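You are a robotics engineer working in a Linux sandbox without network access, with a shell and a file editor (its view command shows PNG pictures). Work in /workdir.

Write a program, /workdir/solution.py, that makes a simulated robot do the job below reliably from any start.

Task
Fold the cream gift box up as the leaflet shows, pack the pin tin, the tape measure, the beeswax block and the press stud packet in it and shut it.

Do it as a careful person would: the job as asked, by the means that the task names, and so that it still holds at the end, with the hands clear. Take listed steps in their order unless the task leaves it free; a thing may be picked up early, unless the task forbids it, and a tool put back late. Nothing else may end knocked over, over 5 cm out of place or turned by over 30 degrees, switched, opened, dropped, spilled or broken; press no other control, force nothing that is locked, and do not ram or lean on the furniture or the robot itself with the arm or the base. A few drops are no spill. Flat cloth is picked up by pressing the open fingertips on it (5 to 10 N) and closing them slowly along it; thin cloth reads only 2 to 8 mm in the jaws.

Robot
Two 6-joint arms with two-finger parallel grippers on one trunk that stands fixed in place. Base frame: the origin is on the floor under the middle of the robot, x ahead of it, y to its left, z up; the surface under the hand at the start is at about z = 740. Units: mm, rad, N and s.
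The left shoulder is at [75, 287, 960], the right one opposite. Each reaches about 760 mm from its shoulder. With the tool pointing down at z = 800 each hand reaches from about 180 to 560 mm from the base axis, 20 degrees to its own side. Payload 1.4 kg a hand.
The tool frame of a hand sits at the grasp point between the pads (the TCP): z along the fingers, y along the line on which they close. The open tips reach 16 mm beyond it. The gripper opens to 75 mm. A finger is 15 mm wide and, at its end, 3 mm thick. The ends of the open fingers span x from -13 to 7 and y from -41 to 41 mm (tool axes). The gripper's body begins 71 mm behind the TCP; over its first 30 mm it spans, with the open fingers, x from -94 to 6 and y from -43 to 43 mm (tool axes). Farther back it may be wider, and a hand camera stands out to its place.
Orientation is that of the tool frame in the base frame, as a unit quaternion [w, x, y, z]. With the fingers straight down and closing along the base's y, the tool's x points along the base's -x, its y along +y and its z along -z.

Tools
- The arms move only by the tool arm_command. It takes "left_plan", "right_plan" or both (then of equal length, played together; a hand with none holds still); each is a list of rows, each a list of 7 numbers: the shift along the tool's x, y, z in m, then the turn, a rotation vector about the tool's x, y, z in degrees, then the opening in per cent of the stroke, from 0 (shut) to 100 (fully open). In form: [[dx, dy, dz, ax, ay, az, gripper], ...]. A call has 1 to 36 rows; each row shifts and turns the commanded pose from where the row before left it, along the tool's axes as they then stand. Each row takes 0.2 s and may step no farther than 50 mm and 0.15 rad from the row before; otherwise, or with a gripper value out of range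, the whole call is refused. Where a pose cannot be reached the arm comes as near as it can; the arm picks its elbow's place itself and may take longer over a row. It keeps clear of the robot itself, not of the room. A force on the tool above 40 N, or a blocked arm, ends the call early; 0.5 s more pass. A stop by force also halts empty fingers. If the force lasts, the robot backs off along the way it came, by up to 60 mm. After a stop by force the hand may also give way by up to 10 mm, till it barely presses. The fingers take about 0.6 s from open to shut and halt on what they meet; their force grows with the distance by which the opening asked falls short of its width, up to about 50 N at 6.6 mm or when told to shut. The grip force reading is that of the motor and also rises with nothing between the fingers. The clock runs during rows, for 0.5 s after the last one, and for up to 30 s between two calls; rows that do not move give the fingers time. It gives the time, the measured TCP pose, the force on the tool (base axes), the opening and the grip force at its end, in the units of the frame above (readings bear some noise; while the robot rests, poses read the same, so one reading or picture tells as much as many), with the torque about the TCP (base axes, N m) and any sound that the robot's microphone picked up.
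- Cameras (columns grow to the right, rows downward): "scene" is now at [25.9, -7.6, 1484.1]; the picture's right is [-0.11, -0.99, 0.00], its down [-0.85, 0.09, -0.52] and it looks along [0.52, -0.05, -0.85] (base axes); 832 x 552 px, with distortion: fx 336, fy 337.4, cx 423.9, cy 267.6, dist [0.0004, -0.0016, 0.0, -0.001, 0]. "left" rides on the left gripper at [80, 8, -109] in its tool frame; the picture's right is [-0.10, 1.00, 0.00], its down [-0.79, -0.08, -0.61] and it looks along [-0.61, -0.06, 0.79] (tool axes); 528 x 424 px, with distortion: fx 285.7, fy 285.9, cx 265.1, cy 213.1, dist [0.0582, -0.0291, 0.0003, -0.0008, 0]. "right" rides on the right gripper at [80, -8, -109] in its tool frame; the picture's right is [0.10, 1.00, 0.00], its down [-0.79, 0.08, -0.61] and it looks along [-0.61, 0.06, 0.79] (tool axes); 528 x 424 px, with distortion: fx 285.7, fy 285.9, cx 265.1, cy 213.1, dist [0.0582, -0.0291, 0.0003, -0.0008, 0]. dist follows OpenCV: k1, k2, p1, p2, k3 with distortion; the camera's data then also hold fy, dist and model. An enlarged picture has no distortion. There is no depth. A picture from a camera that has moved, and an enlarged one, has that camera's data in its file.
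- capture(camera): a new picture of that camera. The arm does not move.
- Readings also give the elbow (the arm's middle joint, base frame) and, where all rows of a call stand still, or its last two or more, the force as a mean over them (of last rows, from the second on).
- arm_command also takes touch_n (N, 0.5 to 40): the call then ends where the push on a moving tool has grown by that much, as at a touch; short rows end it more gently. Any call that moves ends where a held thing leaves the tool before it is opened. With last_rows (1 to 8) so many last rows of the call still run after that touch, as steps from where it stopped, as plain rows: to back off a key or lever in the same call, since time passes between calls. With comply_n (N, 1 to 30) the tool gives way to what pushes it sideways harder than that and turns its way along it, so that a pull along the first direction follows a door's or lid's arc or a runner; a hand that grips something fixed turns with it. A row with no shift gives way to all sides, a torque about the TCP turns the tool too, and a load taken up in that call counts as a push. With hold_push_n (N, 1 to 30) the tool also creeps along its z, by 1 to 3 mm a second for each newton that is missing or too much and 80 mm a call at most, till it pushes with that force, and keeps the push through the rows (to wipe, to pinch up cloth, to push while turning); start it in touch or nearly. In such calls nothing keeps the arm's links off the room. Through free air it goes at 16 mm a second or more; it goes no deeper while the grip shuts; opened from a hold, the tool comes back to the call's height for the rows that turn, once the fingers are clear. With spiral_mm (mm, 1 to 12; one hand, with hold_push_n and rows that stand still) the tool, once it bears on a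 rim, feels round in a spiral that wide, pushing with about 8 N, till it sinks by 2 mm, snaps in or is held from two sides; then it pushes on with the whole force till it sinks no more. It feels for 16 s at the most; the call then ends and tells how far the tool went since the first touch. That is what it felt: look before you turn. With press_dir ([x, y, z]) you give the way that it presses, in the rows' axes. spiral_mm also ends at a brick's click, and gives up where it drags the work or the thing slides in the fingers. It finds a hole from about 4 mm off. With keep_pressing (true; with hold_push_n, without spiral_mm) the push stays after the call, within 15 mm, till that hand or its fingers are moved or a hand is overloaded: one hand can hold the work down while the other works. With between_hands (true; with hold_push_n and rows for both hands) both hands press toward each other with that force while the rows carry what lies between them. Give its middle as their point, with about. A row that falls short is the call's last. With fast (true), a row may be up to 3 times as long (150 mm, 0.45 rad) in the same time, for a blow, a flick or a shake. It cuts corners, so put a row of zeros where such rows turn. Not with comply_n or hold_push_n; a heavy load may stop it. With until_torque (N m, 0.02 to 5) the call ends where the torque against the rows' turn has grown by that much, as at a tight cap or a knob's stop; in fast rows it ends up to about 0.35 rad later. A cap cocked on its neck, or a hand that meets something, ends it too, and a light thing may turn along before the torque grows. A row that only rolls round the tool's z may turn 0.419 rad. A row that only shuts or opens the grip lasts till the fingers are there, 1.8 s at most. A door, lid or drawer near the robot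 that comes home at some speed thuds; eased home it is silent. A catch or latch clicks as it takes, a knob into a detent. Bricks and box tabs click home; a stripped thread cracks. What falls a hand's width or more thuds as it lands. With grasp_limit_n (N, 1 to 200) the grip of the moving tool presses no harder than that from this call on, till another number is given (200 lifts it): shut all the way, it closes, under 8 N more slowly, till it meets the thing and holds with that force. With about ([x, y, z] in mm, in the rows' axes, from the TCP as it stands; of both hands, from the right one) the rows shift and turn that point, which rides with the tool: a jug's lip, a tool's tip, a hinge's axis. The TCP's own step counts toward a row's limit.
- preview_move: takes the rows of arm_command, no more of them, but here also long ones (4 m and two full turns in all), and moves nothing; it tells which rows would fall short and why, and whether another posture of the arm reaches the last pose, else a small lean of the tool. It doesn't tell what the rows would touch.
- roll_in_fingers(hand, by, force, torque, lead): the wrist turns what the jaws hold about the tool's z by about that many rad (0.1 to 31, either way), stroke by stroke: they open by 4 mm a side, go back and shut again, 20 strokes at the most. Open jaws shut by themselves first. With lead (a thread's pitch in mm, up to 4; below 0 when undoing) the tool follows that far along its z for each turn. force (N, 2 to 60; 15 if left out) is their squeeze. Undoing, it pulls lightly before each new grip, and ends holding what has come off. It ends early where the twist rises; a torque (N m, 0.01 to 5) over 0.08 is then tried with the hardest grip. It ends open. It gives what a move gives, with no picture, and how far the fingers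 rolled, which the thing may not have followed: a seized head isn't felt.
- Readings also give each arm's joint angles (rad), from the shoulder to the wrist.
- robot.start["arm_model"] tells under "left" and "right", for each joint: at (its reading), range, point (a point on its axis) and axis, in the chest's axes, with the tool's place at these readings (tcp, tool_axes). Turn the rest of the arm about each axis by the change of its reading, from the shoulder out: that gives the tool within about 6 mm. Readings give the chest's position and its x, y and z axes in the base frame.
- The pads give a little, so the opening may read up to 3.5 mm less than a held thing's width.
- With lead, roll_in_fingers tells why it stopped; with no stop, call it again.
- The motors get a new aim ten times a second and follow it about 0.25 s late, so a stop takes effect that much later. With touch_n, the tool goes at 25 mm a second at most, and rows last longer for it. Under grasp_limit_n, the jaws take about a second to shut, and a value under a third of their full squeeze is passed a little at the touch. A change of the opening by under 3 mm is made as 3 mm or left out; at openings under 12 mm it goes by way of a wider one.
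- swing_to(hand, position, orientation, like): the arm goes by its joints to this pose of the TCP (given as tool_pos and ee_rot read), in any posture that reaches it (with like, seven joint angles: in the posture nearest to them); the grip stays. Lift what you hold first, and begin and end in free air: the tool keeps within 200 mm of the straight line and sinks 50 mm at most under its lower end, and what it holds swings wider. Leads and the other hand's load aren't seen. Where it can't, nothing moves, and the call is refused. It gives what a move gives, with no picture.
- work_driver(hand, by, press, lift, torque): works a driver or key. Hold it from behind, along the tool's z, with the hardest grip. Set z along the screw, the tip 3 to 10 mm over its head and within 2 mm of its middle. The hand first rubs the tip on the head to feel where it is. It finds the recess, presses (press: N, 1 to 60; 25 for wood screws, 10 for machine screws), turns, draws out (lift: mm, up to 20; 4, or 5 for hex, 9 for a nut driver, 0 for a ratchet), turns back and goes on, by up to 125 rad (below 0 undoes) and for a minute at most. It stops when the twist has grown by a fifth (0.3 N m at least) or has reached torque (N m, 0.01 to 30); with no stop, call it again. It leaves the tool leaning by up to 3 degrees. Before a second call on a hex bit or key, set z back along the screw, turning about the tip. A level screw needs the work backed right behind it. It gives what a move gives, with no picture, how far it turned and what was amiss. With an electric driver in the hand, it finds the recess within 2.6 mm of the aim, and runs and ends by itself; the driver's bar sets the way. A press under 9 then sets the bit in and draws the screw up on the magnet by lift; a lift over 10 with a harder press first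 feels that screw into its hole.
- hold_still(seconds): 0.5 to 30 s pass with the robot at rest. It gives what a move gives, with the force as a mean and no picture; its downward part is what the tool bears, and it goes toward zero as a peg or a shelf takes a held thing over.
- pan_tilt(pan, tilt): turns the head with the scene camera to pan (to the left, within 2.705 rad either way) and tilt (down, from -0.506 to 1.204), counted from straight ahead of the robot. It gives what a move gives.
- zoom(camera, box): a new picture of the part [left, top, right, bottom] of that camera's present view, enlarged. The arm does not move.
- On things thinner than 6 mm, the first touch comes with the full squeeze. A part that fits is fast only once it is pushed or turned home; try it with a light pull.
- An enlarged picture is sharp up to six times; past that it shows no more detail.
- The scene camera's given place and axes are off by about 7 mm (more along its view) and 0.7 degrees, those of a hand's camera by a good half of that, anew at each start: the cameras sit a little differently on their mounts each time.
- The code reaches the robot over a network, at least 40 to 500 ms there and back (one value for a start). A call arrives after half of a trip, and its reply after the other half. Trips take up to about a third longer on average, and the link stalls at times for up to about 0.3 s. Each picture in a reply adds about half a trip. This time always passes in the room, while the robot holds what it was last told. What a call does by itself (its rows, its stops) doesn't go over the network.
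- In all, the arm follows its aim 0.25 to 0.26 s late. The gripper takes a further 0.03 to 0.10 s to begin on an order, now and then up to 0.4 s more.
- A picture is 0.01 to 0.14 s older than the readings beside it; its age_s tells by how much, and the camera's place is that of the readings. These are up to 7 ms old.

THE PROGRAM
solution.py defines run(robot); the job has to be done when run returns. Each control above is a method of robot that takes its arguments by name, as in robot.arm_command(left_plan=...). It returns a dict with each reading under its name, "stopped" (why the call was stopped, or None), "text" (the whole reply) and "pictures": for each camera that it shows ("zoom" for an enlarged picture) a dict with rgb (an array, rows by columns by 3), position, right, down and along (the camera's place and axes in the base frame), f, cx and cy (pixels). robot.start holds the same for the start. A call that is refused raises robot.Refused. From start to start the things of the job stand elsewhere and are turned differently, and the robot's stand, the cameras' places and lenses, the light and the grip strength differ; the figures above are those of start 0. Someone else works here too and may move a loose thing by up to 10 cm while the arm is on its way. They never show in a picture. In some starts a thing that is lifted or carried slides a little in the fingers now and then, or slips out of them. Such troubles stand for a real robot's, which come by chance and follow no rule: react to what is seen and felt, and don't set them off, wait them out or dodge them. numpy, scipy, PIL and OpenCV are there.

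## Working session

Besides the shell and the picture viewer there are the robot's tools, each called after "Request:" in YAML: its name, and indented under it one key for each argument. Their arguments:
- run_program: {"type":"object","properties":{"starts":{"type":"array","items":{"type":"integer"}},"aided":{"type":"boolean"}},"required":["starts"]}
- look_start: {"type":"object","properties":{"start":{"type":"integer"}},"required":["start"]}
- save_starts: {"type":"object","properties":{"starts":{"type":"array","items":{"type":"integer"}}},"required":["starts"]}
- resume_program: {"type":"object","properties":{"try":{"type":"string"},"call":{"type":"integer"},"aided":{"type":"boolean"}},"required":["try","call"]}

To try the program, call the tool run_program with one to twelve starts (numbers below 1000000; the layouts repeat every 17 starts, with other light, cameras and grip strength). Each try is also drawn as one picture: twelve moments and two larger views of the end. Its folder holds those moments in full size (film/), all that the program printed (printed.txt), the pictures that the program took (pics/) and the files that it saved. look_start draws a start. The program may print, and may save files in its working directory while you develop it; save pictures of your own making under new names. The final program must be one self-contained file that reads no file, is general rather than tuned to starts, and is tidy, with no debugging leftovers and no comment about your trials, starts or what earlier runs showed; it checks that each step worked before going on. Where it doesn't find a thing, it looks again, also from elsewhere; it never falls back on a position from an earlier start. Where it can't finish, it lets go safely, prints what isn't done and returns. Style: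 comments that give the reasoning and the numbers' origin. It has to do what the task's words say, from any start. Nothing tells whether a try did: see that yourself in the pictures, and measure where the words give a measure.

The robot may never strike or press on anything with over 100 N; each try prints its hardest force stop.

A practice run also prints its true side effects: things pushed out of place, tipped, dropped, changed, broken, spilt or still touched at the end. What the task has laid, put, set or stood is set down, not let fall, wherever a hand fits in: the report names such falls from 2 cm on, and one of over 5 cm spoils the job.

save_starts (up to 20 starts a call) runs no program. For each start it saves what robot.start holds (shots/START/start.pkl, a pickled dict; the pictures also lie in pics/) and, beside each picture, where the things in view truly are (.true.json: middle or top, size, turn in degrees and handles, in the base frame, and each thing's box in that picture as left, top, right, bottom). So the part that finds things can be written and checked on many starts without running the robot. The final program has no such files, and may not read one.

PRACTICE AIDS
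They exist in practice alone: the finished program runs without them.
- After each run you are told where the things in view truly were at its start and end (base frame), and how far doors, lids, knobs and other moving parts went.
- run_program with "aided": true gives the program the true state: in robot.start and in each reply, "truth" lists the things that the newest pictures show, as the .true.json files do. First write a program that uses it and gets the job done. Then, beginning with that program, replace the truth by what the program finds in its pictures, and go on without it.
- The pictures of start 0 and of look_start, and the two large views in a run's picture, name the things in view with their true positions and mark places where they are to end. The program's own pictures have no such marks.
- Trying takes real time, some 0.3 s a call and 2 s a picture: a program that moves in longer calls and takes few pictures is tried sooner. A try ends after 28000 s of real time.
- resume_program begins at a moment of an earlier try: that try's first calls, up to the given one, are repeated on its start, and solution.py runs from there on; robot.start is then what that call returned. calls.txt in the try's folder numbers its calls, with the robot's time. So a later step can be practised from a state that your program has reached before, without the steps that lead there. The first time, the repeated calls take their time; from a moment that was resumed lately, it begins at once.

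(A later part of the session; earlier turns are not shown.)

```bash
cd /workdir; cat dev/p2_model.py
```

```text
# ---------------------------------------------------------------- the box

def mirrored(half):
    return half + [(-u, v) for u, v in half[::-1]]


def blank_panels():
    """name: (parent, a point on the crease, the way the panel extends from it, outline), measured on the flat blank.

    u runs across the box, away from the robot; v runs from the lid to the front wall.
    """
    panels = {
        "base": ("table", (0, 80.0), (0, -1), mirrored([(96, 79.6), (96, -79.6)])),
        "front": ("base", (0, 79.6), (0, 1), mirrored([(96, 134.6), (96, 79.6)])),
        "rim": ("front", (0, 134.6), (0, 1), mirrored([(93, 139.4), (93, 134.6)])),
        "inner": ("rim", (0, 139.4), (0, 1), mirrored([(35.5, 192.5), (37, 194.3), (68.5, 194.3), (70, 192.5),
                                                       (90.5, 192.5), (93, 139.4)])),
        "back": ("base", (0, -79.6), (0, -1), mirrored([(96, -79.6), (96, -134.6)])),
        "lid": ("back", (0, -134.6), (0, -1), mirrored([(92.4, -134.6), (92.4, -286)])),
        "flap": ("lid", (0, -286), (0, -1), mirrored([(88, -286), (76, -333.5)])),
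    }
    ear = [(97.5, 77.3), (97.5, 136.3), (139.5, 136.3), (149.5, 116.5), (149.5, 77.3)]
    wing = [(92.4, -138.5), (102, -140.5), (111, -146), (121, -157), (130, -171), (140, -191), (140, -263),
            (92.4, -281)]
    for name, s in (("far", 1), ("near", -1)):
        panels[name] = ("base", (96 * s, 0), (s, 0), [(u * s, v) for u, v in
                                                     ((96, 77.3), (151, 77.3), (151, -77.3), (96, -77.3))])
        for end, t in (("front", 1), ("back", -1)):
            panels[f"{name} {end} ear"] = (name, (0, 77.3 * t), (0, t), [(u * s, v * t) for u, v in ear])
        panels[name + " wing"] = ("lid", (92.4 * s, 0), (s, 0), [(u * s, v) for u, v in wing])
    return panels


PANELS = blank_panels()
CREASES = list(PANELS)      # the base's "crease" is its front edge on the table, about which the tray is tipped
CARD = 1.6      # thickness, mm
SLOTS = np.array([[(s * u, v, 0) for u, v in ((32, 71), (73, 71), (73, 79), (32, 79))] for s in (1, -1)])   # widened


def edge_samples(step=4.0):
    """Points along all panels' edges on the flat blank: place, direction, outward normal, panel's index."""
    out = []
    for index, (_, _, _, outline) in enumerate(PANELS.values()):
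        corners = np.c_[np.array(outline, float), np.zeros(len(outline))]
        sense = np.sign(np.cross(corners, np.roll(corners, -1, 0))[:, 2].sum())
        for a, b in zip(corners, np.roll(corners, -1, 0)):
            length, along = np.linalg.norm(b - a), unit(b - a)
            out += [(a + along * s, along, np.cross(along, Z) * sense, index)
                    for s in np.arange(3.0, length - 2.9, step)]
    return [np.array(column) for column in zip(*out)]


def within(outline, u, v):
    inside = np.zeros(len(u), bool)
    for (u0, v0), (u1, v1) in zip(outline, outline[1:] + outline[:1]):
        if v0 != v1:
            inside ^= ((v0 > v) != (v1 > v)) & (u < u0 + (v - v0) * (u1 - u0) / (v1 - v0))
    return inside


EDGE_POINT, EDGE_ALONG, EDGE_OUT, EDGE_PANEL = edge_samples()
# Cut edges, as against creases: no other panel adjoins them.
EDGE_CUT = ~np.any([within(panel[3], *(EDGE_POINT + 0.5 * EDGE_OUT)[:, :2].T) for panel in PANELS.values()], 0)
CORNERS = [np.c_[panel[3], np.zeros(len(panel[3]))] for panel in PANELS.values()]


def panel_frames(place, angles):
    """Rotation and shift that carry each panel from the flat blank into the room."""
    frames = {"table": (turn(Z * place[2]), np.array([place[0], place[1], TABLE_Z + CARD / 2]))}
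    for name, angle in zip(CREASES, angles):
        parent, point, way, _ = PANELS[name]
        (R, t), point = frames[parent], np.array([*point, 0.0])
        step = turn(np.array([way[1], -way[0], 0.0]) * angle)
        frames[name] = (R @ step, t + R @ (point - step @ point))
    del frames["table"]
    return frames


def corners(frames):
    return [points @ R.T + t for points, (R, t) in zip(CORNERS, frames.values())]


def hidden(frames, eye, points, beyond=False):
    """Which sight lines meet a panel before their point (with `beyond`: anywhere)."""
    met = np.zeros(len(points), bool)
    for name, (R, t) in frames.items():
        a, d = (eye - t) @ R, (points - eye) @ R
        share = -a[2] / np.where(np.abs(d[:, 2]) < 1e-6, 1e-6, d[:, 2])
        met |= (within(PANELS[name][3], *(a[:2] + share[:, None] * d[:, :2]).T) & (share > 0)
                & (beyond | (share < 1 - 1.5 / np.linalg.norm(d, axis=1))))
    return met


# ---------------------------------------------------------------- the things to pack

# Length and width in mm; the tint (see View); the share of it from which a pixel counts, which is higher where
# shaded card or the floor has a paler form of it; and how far the hue may stray, as light off the card warms it.
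Item = namedtuple("Item", "size round tint share stray")
ITEMS = {
    "press stud packet": Item((60, 40), False, (-0.11, 0.17), 0.45, 0.45),
    "pin tin": Item((48, 48), True, (1.17, -0.27), 0.62, 0.3),
    "beeswax block": Item((55, 34), False, (0.49, -1.07), 0.76, 0.35),
    "tape measure": Item((50, 50), True, (-0.43, -0.59), 0.45, 0.7),
}
ITEM_HEIGHT = 18.5
Sighting = namedtuple("Sighting", "xy yaw score")      # yaw: the heading of the long side


def outside(item, yaw, dx, dy):
    """How far points at these offsets from a thing's middle lie outside its footprint (below 0: inside)."""
    if item.round:
        return np.hypot(dx, dy) - item.size[0] / 2
    c, s = cs(yaw)
    return np.maximum(np.abs(c * dx + s * dy) - item.size[0] / 2, np.abs(c * dy - s * dx) - item.size[1] / 2)


# ---------------------------------------------------------------- pictures

def table_colour(rgb):
    """The log colour of the blue table, which is the bluest large thing in a picture."""
    log = np.log(cv2.GaussianBlur(rgb.astype(np.float32), (0, 0), 2) + 6).reshape(-1, 3)
    log = log[log[:, 2] > np.percentile(log[:, 2], 25)]     # dark pixels have no telling colour
    blueness = log[:, 2] - log[:, 0]
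    return np.median(log[blueness > np.percentile(blueness, 95) - 0.15], 0)


class View:
    """A picture with its lens, and the place and axes (columns: right, down, along) given for its camera."""

    def __init__(self, picture, camera, table):
        self.camera, self.rgb = camera, picture["rgb"]
        # Tint: log(red / green) and log(blue / green), less the table's in that camera, which takes out the
        # light and the colour cast. Grey is then at about (0.23, -0.14) and the card at (0.29, -0.30).
        self.log = np.log(cv2.GaussianBlur(self.rgb.astype(np.float32), (0, 0), 0.7) + 6)
        red, green, blue = np.moveaxis(self.log - table, -1, 0)
        red, blue = red - green, blue - green
        self.tint, self.warm = np.dstack([red, blue]), red - blue
        self.table = (self.warm < 0.22) & (blue > -0.2)
        # The floor's tiles differ from the card, lit or shaded, only in this mix: 0.22 against 0.11.
        rust, lit = cv2.blur(red + 0.6 * blue, (3, 3)), green > -0.45
        self.card = (self.warm > 0.46) & (blue < -0.2) & (blue > -0.85) & (red > 0.12) & (rust < 0.165) & lit
        self.floor = (self.warm > 0.46) & (rust > 0.185) & (rust < 0.3) & lit
        self.f = np.array([picture["f"], picture.get("fy", picture["f"])])
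        self.centre = np.array([picture["cx"], picture["cy"]])
        self.dist = np.array(picture.get("dist", np.zeros(5)))
        self.p = np.array(picture["position"], float)
        self.R = Rotation.from_matrix(np.c_[picture["right"], picture["down"], picture["along"]]).as_matrix()

    def pixels(self, points):
        """Pixels of points given in the camera's axes."""
        x, y = np.moveaxis(points[..., :2] / np.maximum(points[..., 2:], 1.0), -1, 0)
        k1, k2, p1, p2, _ = self.dist
        r2 = np.minimum(x * x + y * y, 2.0)     # the lens model holds only inside the picture
        g = 1 + k1 * r2 + k2 * r2 * r2
        return self.centre + self.f * np.stack([x * g + 2 * p1 * x * y + p2 * (r2 + 2 * x * x),
                                                y * g + 2 * p2 * x * y + p1 * (r2 + 2 * y * y)], -1)

    def share(self, item):
        """For each pixel, how much of a thing's tint it has; -1 where it has another hue."""
        tint = np.float32(item.tint)
        share = self.tint @ tint / (tint @ tint)
        off = np.linalg.norm(self.tint - share[..., None] * tint, axis=-1) / np.linalg.norm(tint)
        return np.where(off < item.stray * np.abs(share) + 0.04 / np.linalg.norm(tint), share, -1)

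    def inside(self, px, margin=3):
        size = np.array(self.rgb.shape[1::-1])
        return np.all((px > margin) & (px < size - 1 - margin), -1)


def sample(image, px):
    px = px.astype(np.float32)
    return cv2.remap(image, px[..., 0], px[..., 1], cv2.INTER_LINEAR, borderMode=cv2.BORDER_REPLICATE)


# The estimate's parts: joint offsets and camera mounts (shift, turn), the box's x, y and turn, its creases,
# and what a single picture's camera pose is off by beyond that.
OFFSET = {"left": slice(0, 6), "right": slice(6, 12)}
MOUNT = {"left": slice(12, 18), "right": slice(18, 24), "scene": slice(24, 30)}
PLACE, FOLDS, JITTER = slice(30, 33), slice(33, 33 + len(CREASES)), slice(33 + len(CREASES), 39 + len(CREASES))
APEX = np.array([[6.3, -39.0, 15.0], [6.3, 39.0, 15.0]])    # the open fingers' ends as the hand camera sees them


class Estimate:
    """An iterated Kalman filter over the robot's errors and the box's state, fed with edges in pictures."""

    def __init__(self, rig):
        self.rig = rig
        self.x, spread = np.zeros(JITTER.stop), np.full(JITTER.stop, 1e-4)
        for side in SIDES:
            spread[OFFSET[side]] = [0.02, 0.03, 0.03, 0.05, 0.04, 0.05]
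            spread[MOUNT[side]] = [4, 4, 4, 0.006, 0.006, 0.006]
        spread[MOUNT["scene"]] = [6, 6, 9, 0.011, 0.011, 0.011]
        self.P = np.diag(spread ** 2)
        self.seen = self.x[FOLDS].copy()        # the creases at the last look

    def forget(self, part, spread, value=None):
        self.P[part, :] = self.P[:, part] = 0
        index = np.arange(len(self.x))[part]
        self.P[index, index] = np.square(spread)
        if value is not None:
            self.x[part] = value

    def loosen(self, part, spread):
        index = np.arange(len(self.x))[part]
        self.P[index, index] += np.square(spread)

    def camera_pose(self, view, x=None):
        x = self.x if x is None else x
        p, R, mount = view.p, view.R, x[MOUNT[view.camera]]
        p, R = p + R @ mount[:3], R @ turn(mount[3:])
        if view.camera in SIDES:
            arm = self.rig.arms[view.camera]
            (p0, R0), (p1, R1) = arm.fk(arm.q)[:2], arm.fk(arm.true_q(x[OFFSET[view.camera]]))[:2]
            step = turn(x[JITTER][3:]) @ R1 @ R0.T
            p, R = p1 + x[JITTER][:3] + step @ (p - p0), step @ R
        return p, R

    def edge_points(self, x, chosen, lift):
        frames = panel_frames(x[PLACE], x[FOLDS])
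        R, t = (np.array([f[k] for f in frames.values()])[EDGE_PANEL[chosen]] for k in (0, 1))
        return np.einsum("nij,nj->ni", R, EDGE_POINT[chosen] + lift) + t

    def update(self, residual, parts, x, noise, robust=True):
        """Gauss-Newton on the prior and robustly weighted residuals; gives the new state and its covariance."""
        index = np.concatenate([np.arange(len(x))[part] for part in parts])
        information = np.linalg.inv(self.P)
        for _ in range(2):
            e = residual(x)
            J = np.zeros((len(e), len(x)))
            for i in index:
                nudged = x.copy()
                nudged[i] += 1e-4
                J[:, i] = (residual(nudged) - e) / 1e-4
            step = np.zeros(len(x))
            for _ in range(4):
                w = 1 / (1 + robust * ((e + J @ step) / noise) ** 2) ** 2 / noise ** 2
                H = J.T @ (w[:, None] * J) + information
                step = -np.linalg.solve(H, J.T @ (w * e) + information @ (x - self.x))
            x = x + step
        return x, np.linalg.inv(H)

    def accept(self, x, P):
        self.x, self.P = x, (P + P.T) / 2
        for side, arm in self.rig.arms.items():
            # The arm stays where it is, so its way point moves with the new offsets.
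            q = arm.ik(arm.way.p, arm.way.R, arm.aim + arm.offset)
            p, R = arm.fk(q - arm.offset + x[OFFSET[side]])[:2]
            arm.offset, arm.way = x[OFFSET[side]].copy(), arm.way._replace(p=p, R=R)

    def see_fingertips(self, view, brightness):
        """The open fingers' ends in a hand's picture tell where its camera sits."""
        arm = self.rig.arms[view.camera]
        p, R = arm.fk(arm.q)[:2]
        points = (p + (APEX - TIP) @ R.T - view.p) @ view.R

        def predict(x):
            mount = x[MOUNT[view.camera]]
            return view.pixels((points - mount[:3]) @ turn(mount[3:]))

        found = [finger_apex(np.float32(brightness), px) for px in predict(self.x)]
        if all(px is not None for px in found):
            self.accept(*self.update(lambda x: (predict(x) - found).ravel(), [MOUNT[view.camera]], self.x, 1.0, False))

    def see_outline(self, view, reach, guess=None):
        """Fit the card's outline against the blue table; gives the number of edge points that agree."""
        self.forget(JITTER, [0.8] * 3 + [0.003] * 3, 0.0)
        red, light = np.exp(view.log[..., 0]), np.exp(view.log[..., 1])
        parts = [MOUNT[view.camera], PLACE, FOLDS]
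        if view.camera in SIDES:
            parts += [OFFSET[view.camera], JITTER]
        x = self.x if guess is None else guess
        for span in [s for s in (48, 24, 12, 6, 4) if s <= reach]:
            chosen, lift, px, normal = self.silhouette(view, x)
            if len(px) < 20:
                return 0
            t = np.arange(-span - 3, span + 3.1, 0.5)
            line = px[:, None] + normal[:, None] * t[:, None]
            w, l, r = (sample(image, line) for image in (view.warm, light, red))
            # Card inside, table outside; a much darker outside is a finger.
            step = (r[:, 5:-7] - r[:, 7:-5]) * ((w[:, :-12] > 0.44) & (w[:, 12:] < 0.25)
                                                & (l[:, 12:] > 0.3 * l[:, :-12]))
            k, i = step[:, 1:-1].argmax(1) + 1, np.arange(len(px))
            bend = np.minimum(-1e-3, step[i, k - 1] - 2 * step[i, k] + step[i, k + 1])
            target = px + normal * (t[6:-6][k] + 0.25 * (step[i, k - 1] - step[i, k + 1]) / bend)[:, None]
            good = step[i, k] > 8
            if good.sum() < 20:
                return 0
            chosen, lift, target, normal = chosen[good], lift[good], target[good], normal[good]

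            def residual(x):
                p, R = self.camera_pose(view, x)
                return ((view.pixels((self.edge_points(x, chosen, lift) - p) @ R) - target) * normal).sum(1)

            x, P = self.update(residual, parts, x, span / 4)
        self.accept(x, P)
        return int((np.abs(residual(x)) < 1.5).sum())

    def silhouette(self, view, x):
        """The edge samples on the box's outline in a picture: indices, lift to the card's face, pixels, normals."""
        p, R = self.camera_pose(view, x)
        frames = panel_frames(x[PLACE], x[FOLDS])
        every = np.arange(len(EDGE_POINT))
        point = self.edge_points(x, every, 0.0)
        along, out, up = (self.edge_points(x, every, d) - point for d in (EDGE_ALONG, EDGE_OUT, Z))
        across = np.cross(point - p, along)
        across *= (np.sign((across * out).sum(1)) / np.linalg.norm(across, axis=1))[:, None]
        clear = ~hidden(frames, p, point + 2.5 * across, beyond=True)
        lift = np.sign((across * up).sum(1))[:, None] * Z * CARD / 2
        local = (self.edge_points(x, every, lift) - p) @ R
        px = view.pixels(local)
        tangent = view.pixels(local + along @ R) - px
        normal = np.c_[tangent[:, 1], -tangent[:, 0]] / (np.linalg.norm(tangent, axis=1)[:, None] + 1e-9)
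        normal *= np.sign(((view.pixels(local + across @ R) - px) * normal).sum(1))[:, None]
        keep = clear & (local[:, 2] > 30) & view.inside(px)
        return every[keep], lift[keep], px[keep], normal[keep]

    def misfit(self, view):
        """A function of the state: in mm^2, the table and floor that the box would cover less the card."""
        p, R = self.camera_pose(view)
        area = (2 * np.linalg.norm(np.r_[self.x[PLACE][:2], TABLE_Z] - p) / view.f[0]) ** 2
        evidence = area * (np.float32(view.table | view.floor) - view.card)[::2, ::2]
        # Card before card shows only by its cut edges, which are thin lines poor in blue.
        line = cv2.morphologyEx(view.log[..., 2], cv2.MORPH_BLACKHAT, np.ones((7, 7)))
        amid_card = (cv2.blur(np.float32(view.card), (9, 9)) > 0.3) & (cv2.blur(np.float32(view.table), (9, 9)) < 0.1)
        base = panel_frames(self.x[PLACE], self.x[FOLDS])["base"]
        for slot in SLOTS:      # these are such lines too
            cv2.fillPoly(line, [np.int32(view.pixels((slot @ base[0].T + base[1] - p) @ R).round())], 0)
        line = (cv2.dilate(np.clip(line / 0.4, 0, 1), np.ones((3, 3))) - 0.3) * amid_card
        cut = np.flatnonzero(EDGE_CUT)

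        def cost(x, lines):
            frames = panel_frames(x[PLACE], x[FOLDS])
            covered, sunk = np.zeros(evidence.shape, np.uint8), 0.0
            for points in corners(frames):
                cv2.fillPoly(covered, [np.int32(view.pixels((points - p) @ R) * 4)], 1, shift=3)
                sunk += max(0.0, TABLE_Z - 3 - points[:, 2].min())
            total = evidence[covered > 0].sum() + 30 * sunk     # no panel goes through the table
            if lines:
                points = self.edge_points(x, cut, 0.0)
                points = points[(self.edge_points(x, cut, EDGE_OUT[cut]) - points)[:, 2] > 0.5]     # facing up
                points = points[~hidden(frames, p, points + Z)]
                if len(points):
                    total -= 25 * sample(line, view.pixels((points - p) @ R)[None]).sum()
            return total

        return cost

    def see_box(self, view, anywhere=False):
        """Search for the box's place and its uncertain creases, then fit them finely."""
        misfit, expected, spread = self.misfit(view), self.x[FOLDS].copy(), np.sqrt(np.diag(self.P))[FOLDS]
        moves = np.vstack([np.zeros(3), np.eye(3), -np.eye(3)]) * [1, 1, 0.007]
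        unsure = np.flatnonzero(spread > 0.04)

        def cost(x, creases=True):
            # Where nothing shows, a slight pull keeps a crease at what is expected.
            return misfit(x, creases) + 72 * np.log1p(((x[FOLDS] - expected) / (3 * spread))[unsure] ** 2).sum()

        def best(x, index, values, creases=False):
            trials = np.tile(x, (len(values), 1))
            trials[:, index] = values
            return min(trials, key=lambda trial: cost(trial, creases))

        def climb(x, steps):
            for step in steps:
                x = best(x, PLACE, x[PLACE] + step * moves)
            for i in unsure:
                # A fold may have come to anything between nothing at all and what was meant.
                low, high = np.sort([self.seen[i], expected[i]]) + [-3 * spread[i], 3 * spread[i]]
                x = best(x, FOLDS.start + i, np.arange(max(low, -1.1), min(high, 1.95), 0.03), True)
            return x

        starts = [self.x, self.x.copy()]
        starts[1][FOLDS.start + unsure] = self.seen[unsure]
        if anywhere:
            # The blank is nearly symmetric, so the best place for every heading is followed up.
            starts = [best(self.x, PLACE, [(x, y, yaw) for x in range(260, 600, 45) for y in range(-480, 140, 45)])
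                      for yaw in np.arange(-np.pi, np.pi, 0.3)]
        elif np.abs(starts[1] - self.x).max() < 0.3:
            del starts[1]
        found = [climb(climb(x, (24,) * 5 + (12, 12, 12, 6, 6, 6, 3, 3, 3)), (3, 3, 1.5, 1.5)) for x in starts]
        before, fits = (self.x, self.P), [(39, self.x, self.P)]     # fewer than 40 edge points prove nothing
        for x in sorted(found, key=lambda x: cost(x, not anywhere))[:8 if anywhere else 1]:
            self.x, self.P = (a.copy() for a in before)
            self.loosen(PLACE, x[PLACE] - self.x[PLACE])
            self.x[FOLDS] = x[FOLDS]
            fits.append((self.see_outline(view, 24 if anywhere else 6, x), self.x, self.P))
        count, x, P = max(fits, key=lambda fit: fit[0])
        self.accept(x, P)
        self.seen = x[FOLDS].copy()
        return count

    def from_above(self, view, image, xs, ys, z):
        """An image of a view laid onto the level plane at z, with rows along x; 0 where it is out of view."""
        p, R = self.camera_pose(view)
        local = (np.stack(np.broadcast_arrays(xs[:, None], ys[None], z), -1) - p) @ R
        px = view.pixels(local)
        return sample(image.astype(np.float32), px) * (view.inside(px, 0) & (local[..., 2] > 30))

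    def find_item(self, view, item, middle, half, step):
        """The best match of a thing's footprint within `half` mm of `middle`, or None."""
        xs, ys = (c + np.arange(-h - 45, h + 45, step) for c, h in zip(middle, half))
        # What has the thing's colour both at the height of its top and of its foot is its footprint.
        share = view.share(item)
        share = np.minimum(*(cv2.morphologyEx(self.from_above(view, share, xs, ys, TABLE_Z + z), cv2.MORPH_CLOSE,
                                              np.ones((12 // step + 1,) * 2))      # closed over white lettering
                             for z in (1.0, ITEM_HEIGHT)))
        if item.tint[1] > 0:
            # Shadows make the table bluer, and light off the card makes a blue thing less so.
            share -= np.maximum(cv2.morphologyEx(share, cv2.MORPH_OPEN, np.ones((64 // step + 1,) * 2)), -0.25)
        like = np.clip((share - item.share) / 0.2 + 0.5, 0, 1)
        offsets = np.arange(-(44 // step), 44 // step + 1) * step
        found = []
        for yaw in [0] if item.round else range(0, 180, 3):
            d = outside(item, yaw, offsets[:, None], offsets[None])
            template = np.float32(np.clip(-d / 2, -1, 1) * (d < 8))
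            score = cv2.filter2D(like, -1, template / template[d < 0].sum(), borderType=cv2.BORDER_CONSTANT)
            i, j = np.unravel_index(score.argmax(), score.shape)
            found.append(Sighting(np.array([xs[i], ys[j]]), yaw, score[i, j]))
        found = max(found, key=lambda sighting: sighting.score)
        return found if found.score > 0.35 else None


def finger_apex(bright, guess):
    """The topmost point of the dark finger near a pixel, or None where the background is dark too."""
    x0, y0 = int(guess[0]) - 30, int(guess[1]) - 30
    patch = bright[y0:y0 + 75, x0:x0 + 61]
    dark = (patch < np.percentile(patch[55:], 10) * 1.5 + 12).astype(np.uint8)
    labels = cv2.connectedComponents(dark)[1]
    if not dark[-3:].any():
        return None
    ys, xs = np.nonzero(labels == np.bincount(labels[-3:][dark[-3:] > 0]).argmax())
    top = ys.min()
    ends = xs[ys < top + 4]
    if not 4 <= top <= 60 or np.ptp(ends) > 12 or not 2 <= ends.mean() <= 58:
        return None
    middle = round(ends.mean())
    column = patch[top - 4:top + 6, middle - 1:middle + 2].mean(1)
    high, low = column[0], column[-2:].mean()
    if high < 1.6 * low:
        return None
    return np.array([x0 + ends.mean(), y0 + top - 4.5 + np.clip((column - low) / (high - low), 0, 1).sum()])
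```

```bash
cd /workdir; cat dev/p3_place.py
```

```text
# ---------------------------------------------------------------- moving and looking

NO_PUSH = np.zeros(3)
# Out of the head camera's view of the work.
PARK = {"left": Way(np.array([330.0, 380.0, 960.0]), DOWN, 75, NO_PUSH),
        "right": Way(np.array([300.0, -480.0, 960.0]), tool(-30), 75, NO_PUSH)}
HEAD = (-0.1, 1.1)      # pan and tilt that show the whole table
# Shift in x and y, height, twist and tilt of the hand: different enough to tell the joints' errors apart.
CALIBRATION_VIEWS = ((0, 0, 130, 0, 0), (30, 40, 110, -55, 10), (-20, 40, 110, 55, 10), (0, 60, 90, 0, 25))
SLIDE_FORCE = 5.0       # N a hand; the rubber tips hold the card about twice as well as the table does


def place_of(x, y, degrees):
    return np.array([x, y, np.radians(degrees)], float)


def carried(way, before, after):
    """A way point taken along by a panel that moves from one frame to another."""
    step = after[0] @ before[0].T
    return way._replace(p=step @ (way.p - before[1]) + after[1], R=step @ way.R)


def backed(way, distance, up=0.0):
    """A way point drawn back along the fingers, bearing on nothing."""
    return way._replace(p=way.p - distance * way.R[:, 2] + up * Z, push=NO_PUSH)


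class Workplace:
    """Moves given in the box's frame (u, v, height over the table), and the looks that keep that frame true."""

    def __init__(self, robot):
        self.robot, self.rig = robot, Rig(robot)
        self.arms, self.est = self.rig.arms, Estimate(self.rig)
        self.tables = {camera: table_colour(picture["rgb"]) for camera, picture in robot.start["pictures"].items()}
        self.scene = None       # the head camera's whole view
        self.goal = None        # where the blank is folded
        self.later_goal = None  # the same once the near wall is up

    @property
    def place(self):
        return self.est.x[PLACE].copy()

    @property
    def axes(self):
        return turn(Z * self.place[2])

    @property
    def origin(self):
        return np.r_[self.place[:2], TABLE_Z]

    def angle(self, crease):
        return np.degrees(self.est.x[FOLDS][CREASES.index(crease)])

    def expect(self, crease, degrees, spread=1.0):
        i = FOLDS.start + CREASES.index(crease)
        self.est.forget(slice(i, i + 1), np.radians(spread), np.radians(degrees))

    def doubt(self, creases, degrees):
        """Have the next look search for creases that may have moved by about so much."""
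        for crease in creases:
            i = FOLDS.start + CREASES.index(crease)
            self.est.loosen(slice(i, i + 1), np.radians(degrees))

    def frame(self, panel, angles=(), place=None):
        """A panel's frame as it is, or as it would be with some creases at other angles."""
        angles = dict(angles)
        return panel_frames(self.place if place is None else place,
                            np.radians([angles.get(name, self.angle(name)) for name in CREASES]))[panel]

    def at(self, p, R, grip=None, push=NO_PUSH, point=TIP):
        """The way point that puts a point of the tool at a place of the box's frame."""
        R = self.axes @ R
        return Way(self.origin + self.axes @ p - R @ (point - TIP), R, grip, self.axes @ push)

    def where(self, side, point=TIP):
        """The place of a point of the tool in the box's frame."""
        p, R = self.arms[side].pose()
        return (p + R @ (point - TIP) - self.origin) @ self.axes

    @staticmethod
    def astride(frame, spot, pointing, flip, grip, above=0.0):
        """Jaws either side of a panel; the spot and the fingers' heading are given on the flat blank."""
        (R, t), z, y = frame, heading(pointing), flip * Z
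        return Way(R @ np.r_[spot, above] + t, R @ np.c_[np.cross(y, z), y, z], grip, NO_PUSH)

    def go(self, side, *ways, **options):
        self.rig.move(**{side: list(ways)}, **options)

    def shut(self, side, force=200):
        """Shut the jaws; tells whether card is between them (it reads about 1.2 mm, nothing reads 0)."""
        self.go(side, Way(None, grip=0), rest=4 if force == 200 else 6, squeeze=force)
        return self.arms[side].width > 0.5

    def park(self, side):
        """Straight up over everything that stands on the table, then aside."""
        way = self.arms[side].way
        if np.linalg.norm(way.p - PARK[side].p) > 60:
            up = backed(way, 0, max(0.0, TABLE_Z + 110 - way.p[2]))
            self.go(side, *[up] * bool(self.arms[side].can(up)), PARK[side], speed=35)

    def picture(self, camera):
        return View(self.robot.capture(camera=camera)["pictures"][camera], camera, self.tables[camera])

    def turn_head(self, pan, tilt):
        self.robot.pan_tilt(pan=pan, tilt=tilt)
        self.scene = self.picture("scene")

    def zoom(self, points, margin):
        """An enlarged picture from the head round some points, with a margin in pixels of the whole view."""
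        px = self.scene.pixels((points - self.scene.p) @ self.scene.R)
        middle, half = (px.max(0) + px.min(0)) / 2, np.ptp(px, axis=0) / 2 + margin
        size = np.array(self.scene.rgb.shape[1::-1]) - 1
        half = size * min(0.5, (half / size).max())
        middle = np.clip(middle, half, size - half)
        reply = self.robot.zoom(camera="scene", box=[int(c) for c in (*(middle - half), *(middle + half))])
        return View(reply["pictures"]["zoom"], "scene", self.tables["scene"])

    def look(self):
        """Find the box again: it creeps under the fingers, and someone may have moved it."""
        self.est.loosen(PLACE, [6, 6, 0.04])
        for margin in (28, 90):
            view = self.zoom(np.vstack(corners(panel_frames(self.place, self.est.x[FOLDS]))), margin)
            before = self.place
            if self.est.see_box(view) >= 60 and (margin > 28 or np.linalg.norm((self.place - before)[:2]) < 35):
                return
        raise Trouble("the box is not where it was, and is not to be seen nearby")

    def find_blank(self):
        for side in SIDES:
            self.park(side)
        for pan in (0.0, -0.4, 0.4):
            self.turn_head(HEAD[0] + pan, HEAD[1])
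            self.est.forget(PLACE, [300, 300, 3], [400, -150, 0])
            # Walls and floor can have the card's colour too, so only what the table surrounds counts.
            table = cv2.findNonZero(cv2.morphologyEx(np.uint8(self.scene.table), cv2.MORPH_OPEN, np.ones((15, 15))))
            if table is not None:
                self.scene.card &= cv2.fillPoly(np.zeros(self.scene.card.shape), [cv2.convexHull(table)], 1) > 0
            found = self.est.see_box(self.scene, anywhere=True) >= 150
            if found:
                break
        else:
            raise Trouble("the flat box is not to be seen")
        if pan:
            self.turn_head(*HEAD)
        self.look()

    def choose_place(self):
        """The box is folded where both arms reach all round it, as far out as the leaflet leaves room."""
        xs, ys = np.arange(400.0, 680, 4), np.arange(-480.0, 160, 4)
        view = self.zoom(np.array([[x, y, TABLE_Z] for x in xs[[0, -1]] for y in ys[[0, -1]]]), 10)
        free = np.uint8(self.est.from_above(view, view.table, xs, ys, TABLE_Z) > 0.5)
        for points in corners(panel_frames(self.place, self.est.x[FOLDS])):
            cv2.fillPoly(free, [np.int32((points[:, 1::-1] - [ys[0], xs[0]]) / 4)], 1)
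        # Of what covers the table, only the leaflet is wider than 140 mm.
        leaflet = cv2.morphologyEx(1 - cv2.morphologyEx(free, cv2.MORPH_CLOSE, np.ones((4, 4))), cv2.MORPH_OPEN,
                                   np.ones((9, 35)), borderType=cv2.BORDER_CONSTANT, borderValue=0)
        room = 4 * np.minimum(cv2.distanceTransform(1 - leaflet, cv2.DIST_L2, 5), 100)

        def furthest(points, margin):
            for x in range(382, 360, -3):
                place = place_of(x, -110, 10)
                cells = (place[:2] + points @ turn(-Z * place[2])[:2, :2] - [xs[0], ys[0]]) / 4
                if room[tuple(np.int32(cells).T)].min() > margin:
                    break
            return place

        # The right hand needs room between the near wall and the robot's stand; later the left one needs it
        # between the far wall and the leaflet.
        far_edge = [(140, -263), (140, -191), (150, -116), (151, -50), (151, 30), (150, 116)]
        self.goal, self.later_goal = furthest(far_edge, 3), furthest(far_edge + [(168, 25), (160, 110)], 12)

    def calibrate(self):
        """Fit each arm's joint errors (centimetres at the tips) to its camera's views of the flat blank."""
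        for side, sign in (("right", -1), ("left", 1)):
            arm, good = self.arms[side], 0
            brightest = self.robot.start["pictures"][side]["rgb"].max(2)
            self.est.loosen(OFFSET[side], 0.004)
            for x, y, height, twist, tilt in CALIBRATION_VIEWS:
                target = self.origin + [x, sign * (y + 30) - 30, height]
                azimuth, distance = arm.radial(target)
                # A blank out of reach is looked at from afar.
                target -= heading(azimuth) * max(0.0, distance - 560)
                lean = np.clip((distance - 380) / 6, 0, 45) + tilt
                ways = (Way(target + up * Z, tool(azimuth + twist * k, min(lean + more, 55), azimuth), 75, NO_PUSH)
                        for k, more, up in ((1, 0, 0), (1, 10, 0), (0.5, 10, 0), (1, -10, 30), (0.5, 20, 0)))
                way = next(filter(arm.can, ways), None)
                if way is not None:
                    self.go(side, way, speed=40, rest=2)
                    self.rig.settle(side, within=3)
                    view = self.picture(side)
                    # The fingers are dark in all of their camera's pictures, the blank's slits beside them only in one.
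                    brightest = np.maximum(brightest, view.rgb.max(2))
                    self.est.see_fingertips(view, brightest)
                    good += self.est.see_outline(view, 48) >= 40
            self.park(side)
            if good < 2:
                raise Trouble(f"the {side} hand's camera does not make out the flat box")

    def lean_out(self, side, p):
        """Fingers down at a place, leant as far as the reach needs."""
        azimuth, distance = self.arms[side].radial(p)
        return tool(azimuth, np.clip((distance - 440) / 4.2, 15 if distance > 300 else 0, 46))

    def placed(self, shift, degrees):
        off = self.place - self.goal
        return np.linalg.norm(off[:2]) < shift and abs(off[2]) < np.radians(degrees)

    def on_blank(self, side, spot, place, height, push=NO_PUSH):
        p = np.r_[place[:2], TABLE_Z + height] + turn(Z * place[2]) @ np.r_[spot, 0]
        return Way(p, self.lean_out(side, p), 0, push)

    def drag(self, sides, end):
        """Draw the blank to a place under fingertips that press on it, in steps that keep the hands in time."""
        spots, start = {side: self.where(side)[:2] for side in sides}, self.place
        bias = dict.fromkeys(sides, NO_PUSH)

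        def lag(side, place):
            return (self.on_blank(side, spots[side], place, 0).p - self.arms[side].pose()[0]) * [1, 1, 0]

        count = int(max(np.linalg.norm(lag(side, end)) for side in sides) / 30) + 1
        for index, place in enumerate([*np.linspace(start, end, count + 1)[1:], end, end, end]):
            ahead = {side: lag(side, place) for side in sides}
            if index >= count and max(map(np.linalg.norm, ahead.values())) < 3:
                break
            # The table's friction, about half of the load, would hold the soft arms back by centimetres.
            pushes = {s: SLIDE_FORCE * (0.5 * d / max(np.linalg.norm(d), 3) - Z) for s, d in ahead.items()}
            ways = {s: self.on_blank(s, spots[s], place, 2, pushes[s]) for s in sides}
            self.rig.move(speed=8, rest=2, **{s: [way._replace(p=way.p + bias[s])] for s, way in ways.items()})
            bias = {side: np.clip(bias[side] + 0.6 * lag(side, place), -20, 20) for side in sides}
        self.est.forget(PLACE, [8, 8, 0.05], end)

    def slide_blank(self):
        """Bring the blank to its place of work: two hands turn it, one only shifts it."""
        for _ in range(6):
            if self.placed(7, 3):
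                return
            start, end = self.place, self.goal.copy()
            end[2] = start[2] + np.clip(end[2] - start[2], -0.9, 0.9)
            spots = {"left": (0, 55), "right": (0, -210)}       # on the base and on the lid
            if not all(self.arms[s].can(self.on_blank(s, spots[s], place, z))
                       for s in SIDES for place in (start, end) for z in (2, 80)):
                spots, end[2] = {"right": (0, -40)}, start[2]

            def over(height, push=NO_PUSH):
                return {s: [self.on_blank(s, spot, start, height, push)] for s, spot in spots.items()}

            self.rig.move(**over(110))
            self.look()
            if np.linalg.norm((self.place - start)[:2]) > 15:
                continue
            self.rig.move(speed=15, settle=True, **over(10))
            self.rig.move(speed=3, **over(2, -SLIDE_FORCE * Z))
            for _ in range(3 if len(spots) == 2 else 1):
                self.drag(list(spots), end)
                self.look()
                if self.placed(5, 2):
                    break
            tips = {s: self.arms[s].pose()[0] for s in spots}
            self.rig.move(speed=15, **{s: [Way(p + 3 * Z, push=NO_PUSH), Way(p + 110 * Z)] for s, p in tips.items()})
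            self.rig.move(speed=40, **{s: [PARK[s]] for s in spots})
            self.look()
        raise Trouble("the flat box does not follow the fingers")
```

```bash
cd /workdir; cat dev/p4_items.py dev/p6_run.py
```

```text
# ---------------------------------------------------------------- carrying the things

Grasp = namedtuple("Grasp", "cost yaw lean width length")
NOT_SEEN = Sighting(None, 0, 0.0)
GRIP_HEIGHT = 6.0       # of the tips over the table
GRIP_FORCE = 9          # many times the things' weight, yet gentle on wax and a light packet
# The fingers' slanted side rises at 42 degrees; leant by half of that they need the least room in the box.
BOX_LEANS = (21, 28)
# Two rows of two, clear of the walls that the wings and the flap slide down.
BOX_SPOTS = {"press stud packet": (39, -31), "pin tin": (39, 33), "beeswax block": (-39, -33),
             "tape measure": (-39, 30)}


class Packer(Workplace):
    """Finds the things and carries them with the left hand, on whose side they lie."""

    def __init__(self, robot):
        super().__init__(robot)
        self.items, self.holding = {}, None

    def see_items(self):
        """Find all things from the head; the hand's camera looks for what is hidden from there."""
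        self.park("left")
        view = self.zoom(np.array([[x, y, TABLE_Z] for x in (230, 690) for y in (-200, 440)]), 5)
        self.items, views = {}, [view]
        for spot in ((270, 250), (300, 40), (430, 150), None):
            for name, item in ITEMS.items():
                seen = self.est.find_item(views[-1], item, (450, 120), (250, 330), 2)
                if seen and seen.score > self.items.get(name, NOT_SEEN).score:
                    self.items[name] = seen
            # A thing in full view scores over 0.7; less may be a part of it, or a shadow.
            if not spot or all(self.items.get(name, NOT_SEEN).score > 0.66 for name in ITEMS):
                break
            p = np.r_[spot, TABLE_Z + 170]
            self.go("left", Way(p, tool(self.arms["left"].radial(p)[0]), 75, NO_PUSH), rest=2)
            views.append(self.picture("left"))
        if len(self.items) < len(ITEMS):
            raise Trouble("not to be seen: " + ", ".join(name for name in ITEMS if name not in self.items))
        return view

    def grasp(self, name, leans):
        """The best way to take a thing by its sides with the fingers clear of its neighbours, or None."""
        arm, item, (xy, yaw, _) = self.arms["left"], ITEMS[name], self.items[name]
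        radial, choices = arm.radial(xy)[0], []
        sides = [(a, 0) for a in range(0, 360, 15)] if item.round else [(yaw + 90 * k, k % 2) for k in range(4)]
        for facing, crosswise in sides:
            off = (facing - radial + 180) % 360 - 180
            length, width = item.size[::-1] if crosswise else item.size
            fingers = np.array([xy + along * cs(facing) + across * (width / 2 + 13) * cs(facing + 90)
                                for along in (-16, 0, 16) for across in (-1, 1)])
            room = min(outside(ITEMS[other], seen.yaw, *(fingers - seen.xy).T).min()
                       for other, seen in self.items.items() if other != name)
            for rank, lean in enumerate(leans):
                if abs(off) < 100 and room > 0 and all(
                        arm.can(Way(np.r_[xy, TABLE_Z + z], tool(facing, lean))) for z in (GRIP_HEIGHT, 85)):
                    cost = 3 * max(0, 12 - room) + abs(off) / 10 + 3 * rank + width / 5
                    choices.append(Grasp(cost, radial + off, lean, width, length))
                    break
        return min(choices, default=None)

    def pick(self, name, leans):
        """Take a thing and lift it over its neighbours; gives the grasp, or None if it has to be sought anew."""
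        arm = self.arms["left"]
        for _ in range(3):
            grasp, before = self.grasp(name, leans), self.items[name]
            if grasp is None:
                return None
            R, opening = tool(grasp.yaw, grasp.lean), min(75, grasp.width + 20)
            self.go("left", Way(np.r_[before.xy, TABLE_Z + 85], R, 75, NO_PUSH), speed=35, settle=True)
            # Look from close by: it may have been moved while the arm was on its way.
            seen = self.est.find_item(self.picture("left"), ITEMS[name], before.xy, (120, 120), 1)
            if seen is None:
                return None
            self.items[name] = seen
            turned = (seen.yaw - before.yaw + 90) % 180 - 90
            if np.linalg.norm(seen.xy - before.xy) < 12 and abs(turned) < 20:
                break
        else:
            return None
        R, p = tool(grasp.yaw + turned, grasp.lean), np.r_[seen.xy, TABLE_Z + GRIP_HEIGHT]
        self.go("left", Way(p + 26 * Z, R, opening), speed=15, settle=True)
        self.go("left", Way(p), speed=6, rest=2)
        if arm.pose()[0][2] < p[2] + 7:     # else a finger has come down on it
            self.shut("left", GRIP_FORCE)
            if abs(arm.width - grasp.width) < 9:
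                self.holding = arm.width
                self.go("left", Way(p + 28 * Z), speed=8)
                if self.still_held():
                    return grasp
        self.go("left", Way(None, grip=opening), rest=3, squeeze=200)
        self.go("left", Way(p + 80 * Z), speed=15)
        return None

    def still_held(self):
        if self.holding and self.arms["left"].width < self.holding - 8:
            self.holding = None
        return bool(self.holding)

    def put(self, xy, R, floor, via=()):
        """Carry the held thing through the given points and set it down; the jaws open only a little."""
        arm, p = self.arms["left"], np.r_[xy, TABLE_Z + GRIP_HEIGHT + floor]
        for point in via or [p + 28 * Z]:
            self.go("left", Way(point, R), speed=22)
            if not self.still_held():
                break
        else:
            self.rig.settle("left")
            self.go("left", Way(p + 14 * Z), speed=10, settle=True)
            # The soft arm is sent 3 mm too deep, so that the thing surely stands before it is let go.
            self.go("left", Way(p - 3 * Z), speed=4, rest=2)
            self.rig.let_go("left", min(75, arm.width + 10) if self.still_held() else arm.grip)
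        self.holding = None
        self.go("left", Way(np.r_[arm.way.p[:2], TABLE_Z + 110]), speed=15, squeeze=200)

    def clear_table(self):
        """Set aside the things that lie where the box is slid and folded, or where they are awkward to take."""
        xs, ys = np.arange(180.0, 720, 4), np.arange(-240.0, 480, 4)
        grid = np.stack(np.meshgrid(xs, ys, indexing="ij"), -1)
        arm, moved = self.arms["left"], set()
        for _ in range(10):
            view = self.see_items()
            # The blank's sweep with a margin; at the goal also the room for the hand that scoops up the panels.
            needed = np.zeros(grid.shape[:2], bool)
            for place, ahead in [(place, 205) for place in np.linspace(self.place, self.goal, 8)] + [(self.goal, 238)]:
                u, v = np.moveaxis((grid - place[:2]) @ turn(Z * place[2])[:2, :2], -1, 0)
                needed |= ((np.abs(u) < 112) & (v < ahead) | (np.abs(u) < 168) & (v < ahead - 45)) & (v > -350)
            beside = 4 * cv2.distanceTransform(np.uint8(~needed), cv2.DIST_L2, 5)
            cell = {name: tuple(np.clip(np.int32((seen.xy - grid[0, 0]) / 4), 0, np.array(needed.shape) - 1))
                    for name, seen in self.items.items()}
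            in_the_way = [name for name in ITEMS if beside[cell[name]] < max(ITEMS[name].size) / 2
                          or name not in moved and self.grasp(name, BOX_LEANS) is None]
            if not in_the_way:
                return
            leans = BOX_LEANS + (10, 0, 36, 45)
            name = min(in_the_way, key=lambda name: (self.grasp(name, leans) or (1e3,))[0])
            table = self.est.from_above(view, view.table, xs, ys, TABLE_Z) > 0.5
            for seen in self.items.values():
                table |= np.linalg.norm(grid - seen.xy, axis=-1) < 48
            table = cv2.morphologyEx(np.uint8(table), cv2.MORPH_CLOSE, np.ones((5, 5)))
            on_table = 4 * cv2.distanceTransform(np.pad(table, 1), cv2.DIST_L2, 5)[1:-1, 1:-1]
            apart = np.min([np.linalg.norm(grid - seen.xy, axis=-1)
                            for other, seen in self.items.items() if other != name], 0)
            reach = np.linalg.norm(grid - arm.points[0][:2], axis=-1)
            cost = (np.linalg.norm(grid - self.items[name].xy, axis=-1) / 20 + np.maximum(0, np.abs(reach - 390) - 100)
                    + sum(np.maximum(0, wanted - room) + 20 * np.maximum(0, least - room) for room, wanted, least
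                          in ((beside, 44, 38), (on_table, 60, 36), (apart, 95, 76))))
            xy = grid[np.unravel_index(cost.argmin(), cost.shape)]
            grasp = self.pick(name, leans)
            if grasp:
                ways = (Way(np.r_[xy, TABLE_Z + 20], tool(arm.radial(xy)[0] + off, grasp.lean))
                        for off in (0, -30, 30, -60, 60))
                way = next(filter(arm.can, ways), arm.way)
                self.put(way.p[:2], way.R, 0.0)
                moved.add(name)
        raise Trouble("the things could not be moved out of the box's way")

    def in_box(self, name):
        """Where a thing lies in the box's frame if it is within the walls, else None."""
        spot = (self.items[name].xy - self.place[:2]) @ self.axes[:2, :2]
        return spot if np.all(np.abs(spot) < (96, 79)) else None

    def extent(self, name):
        """Half of a thing's size along u and v."""
        item, (c, s) = ITEMS[name], np.abs(cs(self.items[name].yaw - np.degrees(self.place[2])))
        return np.array(item.size) / 2 if item.round else np.array([[c, s], [s, c]]) @ item.size / 2

    def packed(self, name):
        """Whether a thing lies in the box, clear of the walls that the wings and the flap slide down."""
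        spot = self.in_box(name)
        return spot is not None and np.all((abs(spot[0]), spot[1]) + self.extent(name) < (88, 70))

    def pack(self):
        for _ in range(12):
            self.park("left")
            self.look()
            self.see_items()
            left = [name for name in ITEMS if not self.packed(name)]
            if not left:
                return
            choices = [(self.grasp(name, leans), leans, name) for name in left
                       for leans in (BOX_LEANS, (10, 36, 0, 45))]
            choices = [(leans != BOX_LEANS, grasp.cost > 35, name, leans) for grasp, leans, name in choices if grasp]
            if not choices:
                break
            name, leans = min(choices, key=lambda choice: choice[:2])[2:]
            grasp = self.pick(name, leans)
            if grasp is None:
                continue
            # The jaws close along u. Take the thing's own spot, or the nearest one that the others leave free.
            half = np.array([grasp.width / 2 + 9, grasp.length / 2])
            spots = np.mgrid[-40:41, -63 + half[1]:63 - half[1]].reshape(2, -1).T
            cost = np.linalg.norm(spots - BOX_SPOTS[name], axis=1)
            for other in ITEMS:
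                if other != name and self.in_box(other) is not None:
                    gap = (np.abs(spots - self.in_box(other)) - half - self.extent(other)).max(1)
                    cost += 20 * np.maximum(0, 5 - gap)
            u, v = spots[cost.argmin()]
            R = tool(-90, grasp.lean)
            path = [(u, 125, 34), (u, 125, 76), (u, v, 76)]
            if self.in_box(name) is not None:
                path = [(*self.in_box(name), 76), (u, v, 76)]
            self.put(self.at((u, v, 0), R).p[:2], self.axes @ R, CARD, [self.at(p, R).p for p in path])
        raise Trouble("not packed: " + ", ".join(left))




# ---------------------------------------------------------------- the job

class Job(Packer, TrayFolder, LidFolder):

    def steps(self):
        """What is to be done, in the leaflet's order, with the packing before the lid is shut."""
        return [
            ("find the flat box", self.find_blank),
            ("calibrate the arms", self.calibrate),
            ("choose the place of work", self.choose_place),
            ("clear the place of work", self.clear_table),
            ("slide the box there", self.slide_blank),
            ("calibrate the arms there", self.calibrate),
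            *[(f"fold up the {wall} side wall", partial(self.side_wall, wall)) for wall in ("near", "far")],
            *[(f"fold in the {wall} {end} ear", partial(self.ear, f"{wall} {end} ear"))
              for end in ("back", "front") for wall in ("near", "far")],
            ("fold up the front wall", self.start_front_wall),
            ("roll the inner wall over and lock its tabs", self.inner_wall),
            ("fold up the back wall with the lid", self.raise_lid),
            *[(f"fold in the lid's {panel}", partial(self.lid_panel, panel)) for panel in BENDS],
            ("set the tray ready for packing", self.set_tray_ready),
            ("pack the four things", self.pack),
            ("shut the lid", self.shut_lid),
        ]

    def stand_back(self):
        """Set down what is carried, take all load off the box, and draw both hands out of it."""
        if self.still_held():
            way = self.arms["left"].way
            self.put(way.p[:2], way.R, 0.0, [way.p])
        self.holder, self.has_tray = None, False
        for side, arm in self.arms.items():
            self.rig.let_go(side, min(75, arm.width + 16))
        for side, arm in self.arms.items():
            if arm.way.p[2] < TABLE_Z + 110:
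                ways = backed(arm.way, 40), backed(arm.way, 20, 20), backed(arm.way, 0, 40)
                self.go(side, next(filter(arm.can, ways), arm.way), speed=10)
            self.park(side)


def run(robot):
    job = Job(robot)
    steps = job.steps()
    for index, (name, step) in enumerate(steps):
        for _ in range(3):
            try:
                step()
                break
            except (Trouble, robot.Refused) as trouble:
                print(f"Trying to {name}: {trouble}")
            try:
                job.stand_back()
            except (Trouble, robot.Refused) as trouble:
                print(f"Standing back: {trouble}")
        else:
            print("Not done: " + "; ".join(name for name, _ in steps[index:]))
            return
    print("The box is folded, packed and shut.")
```

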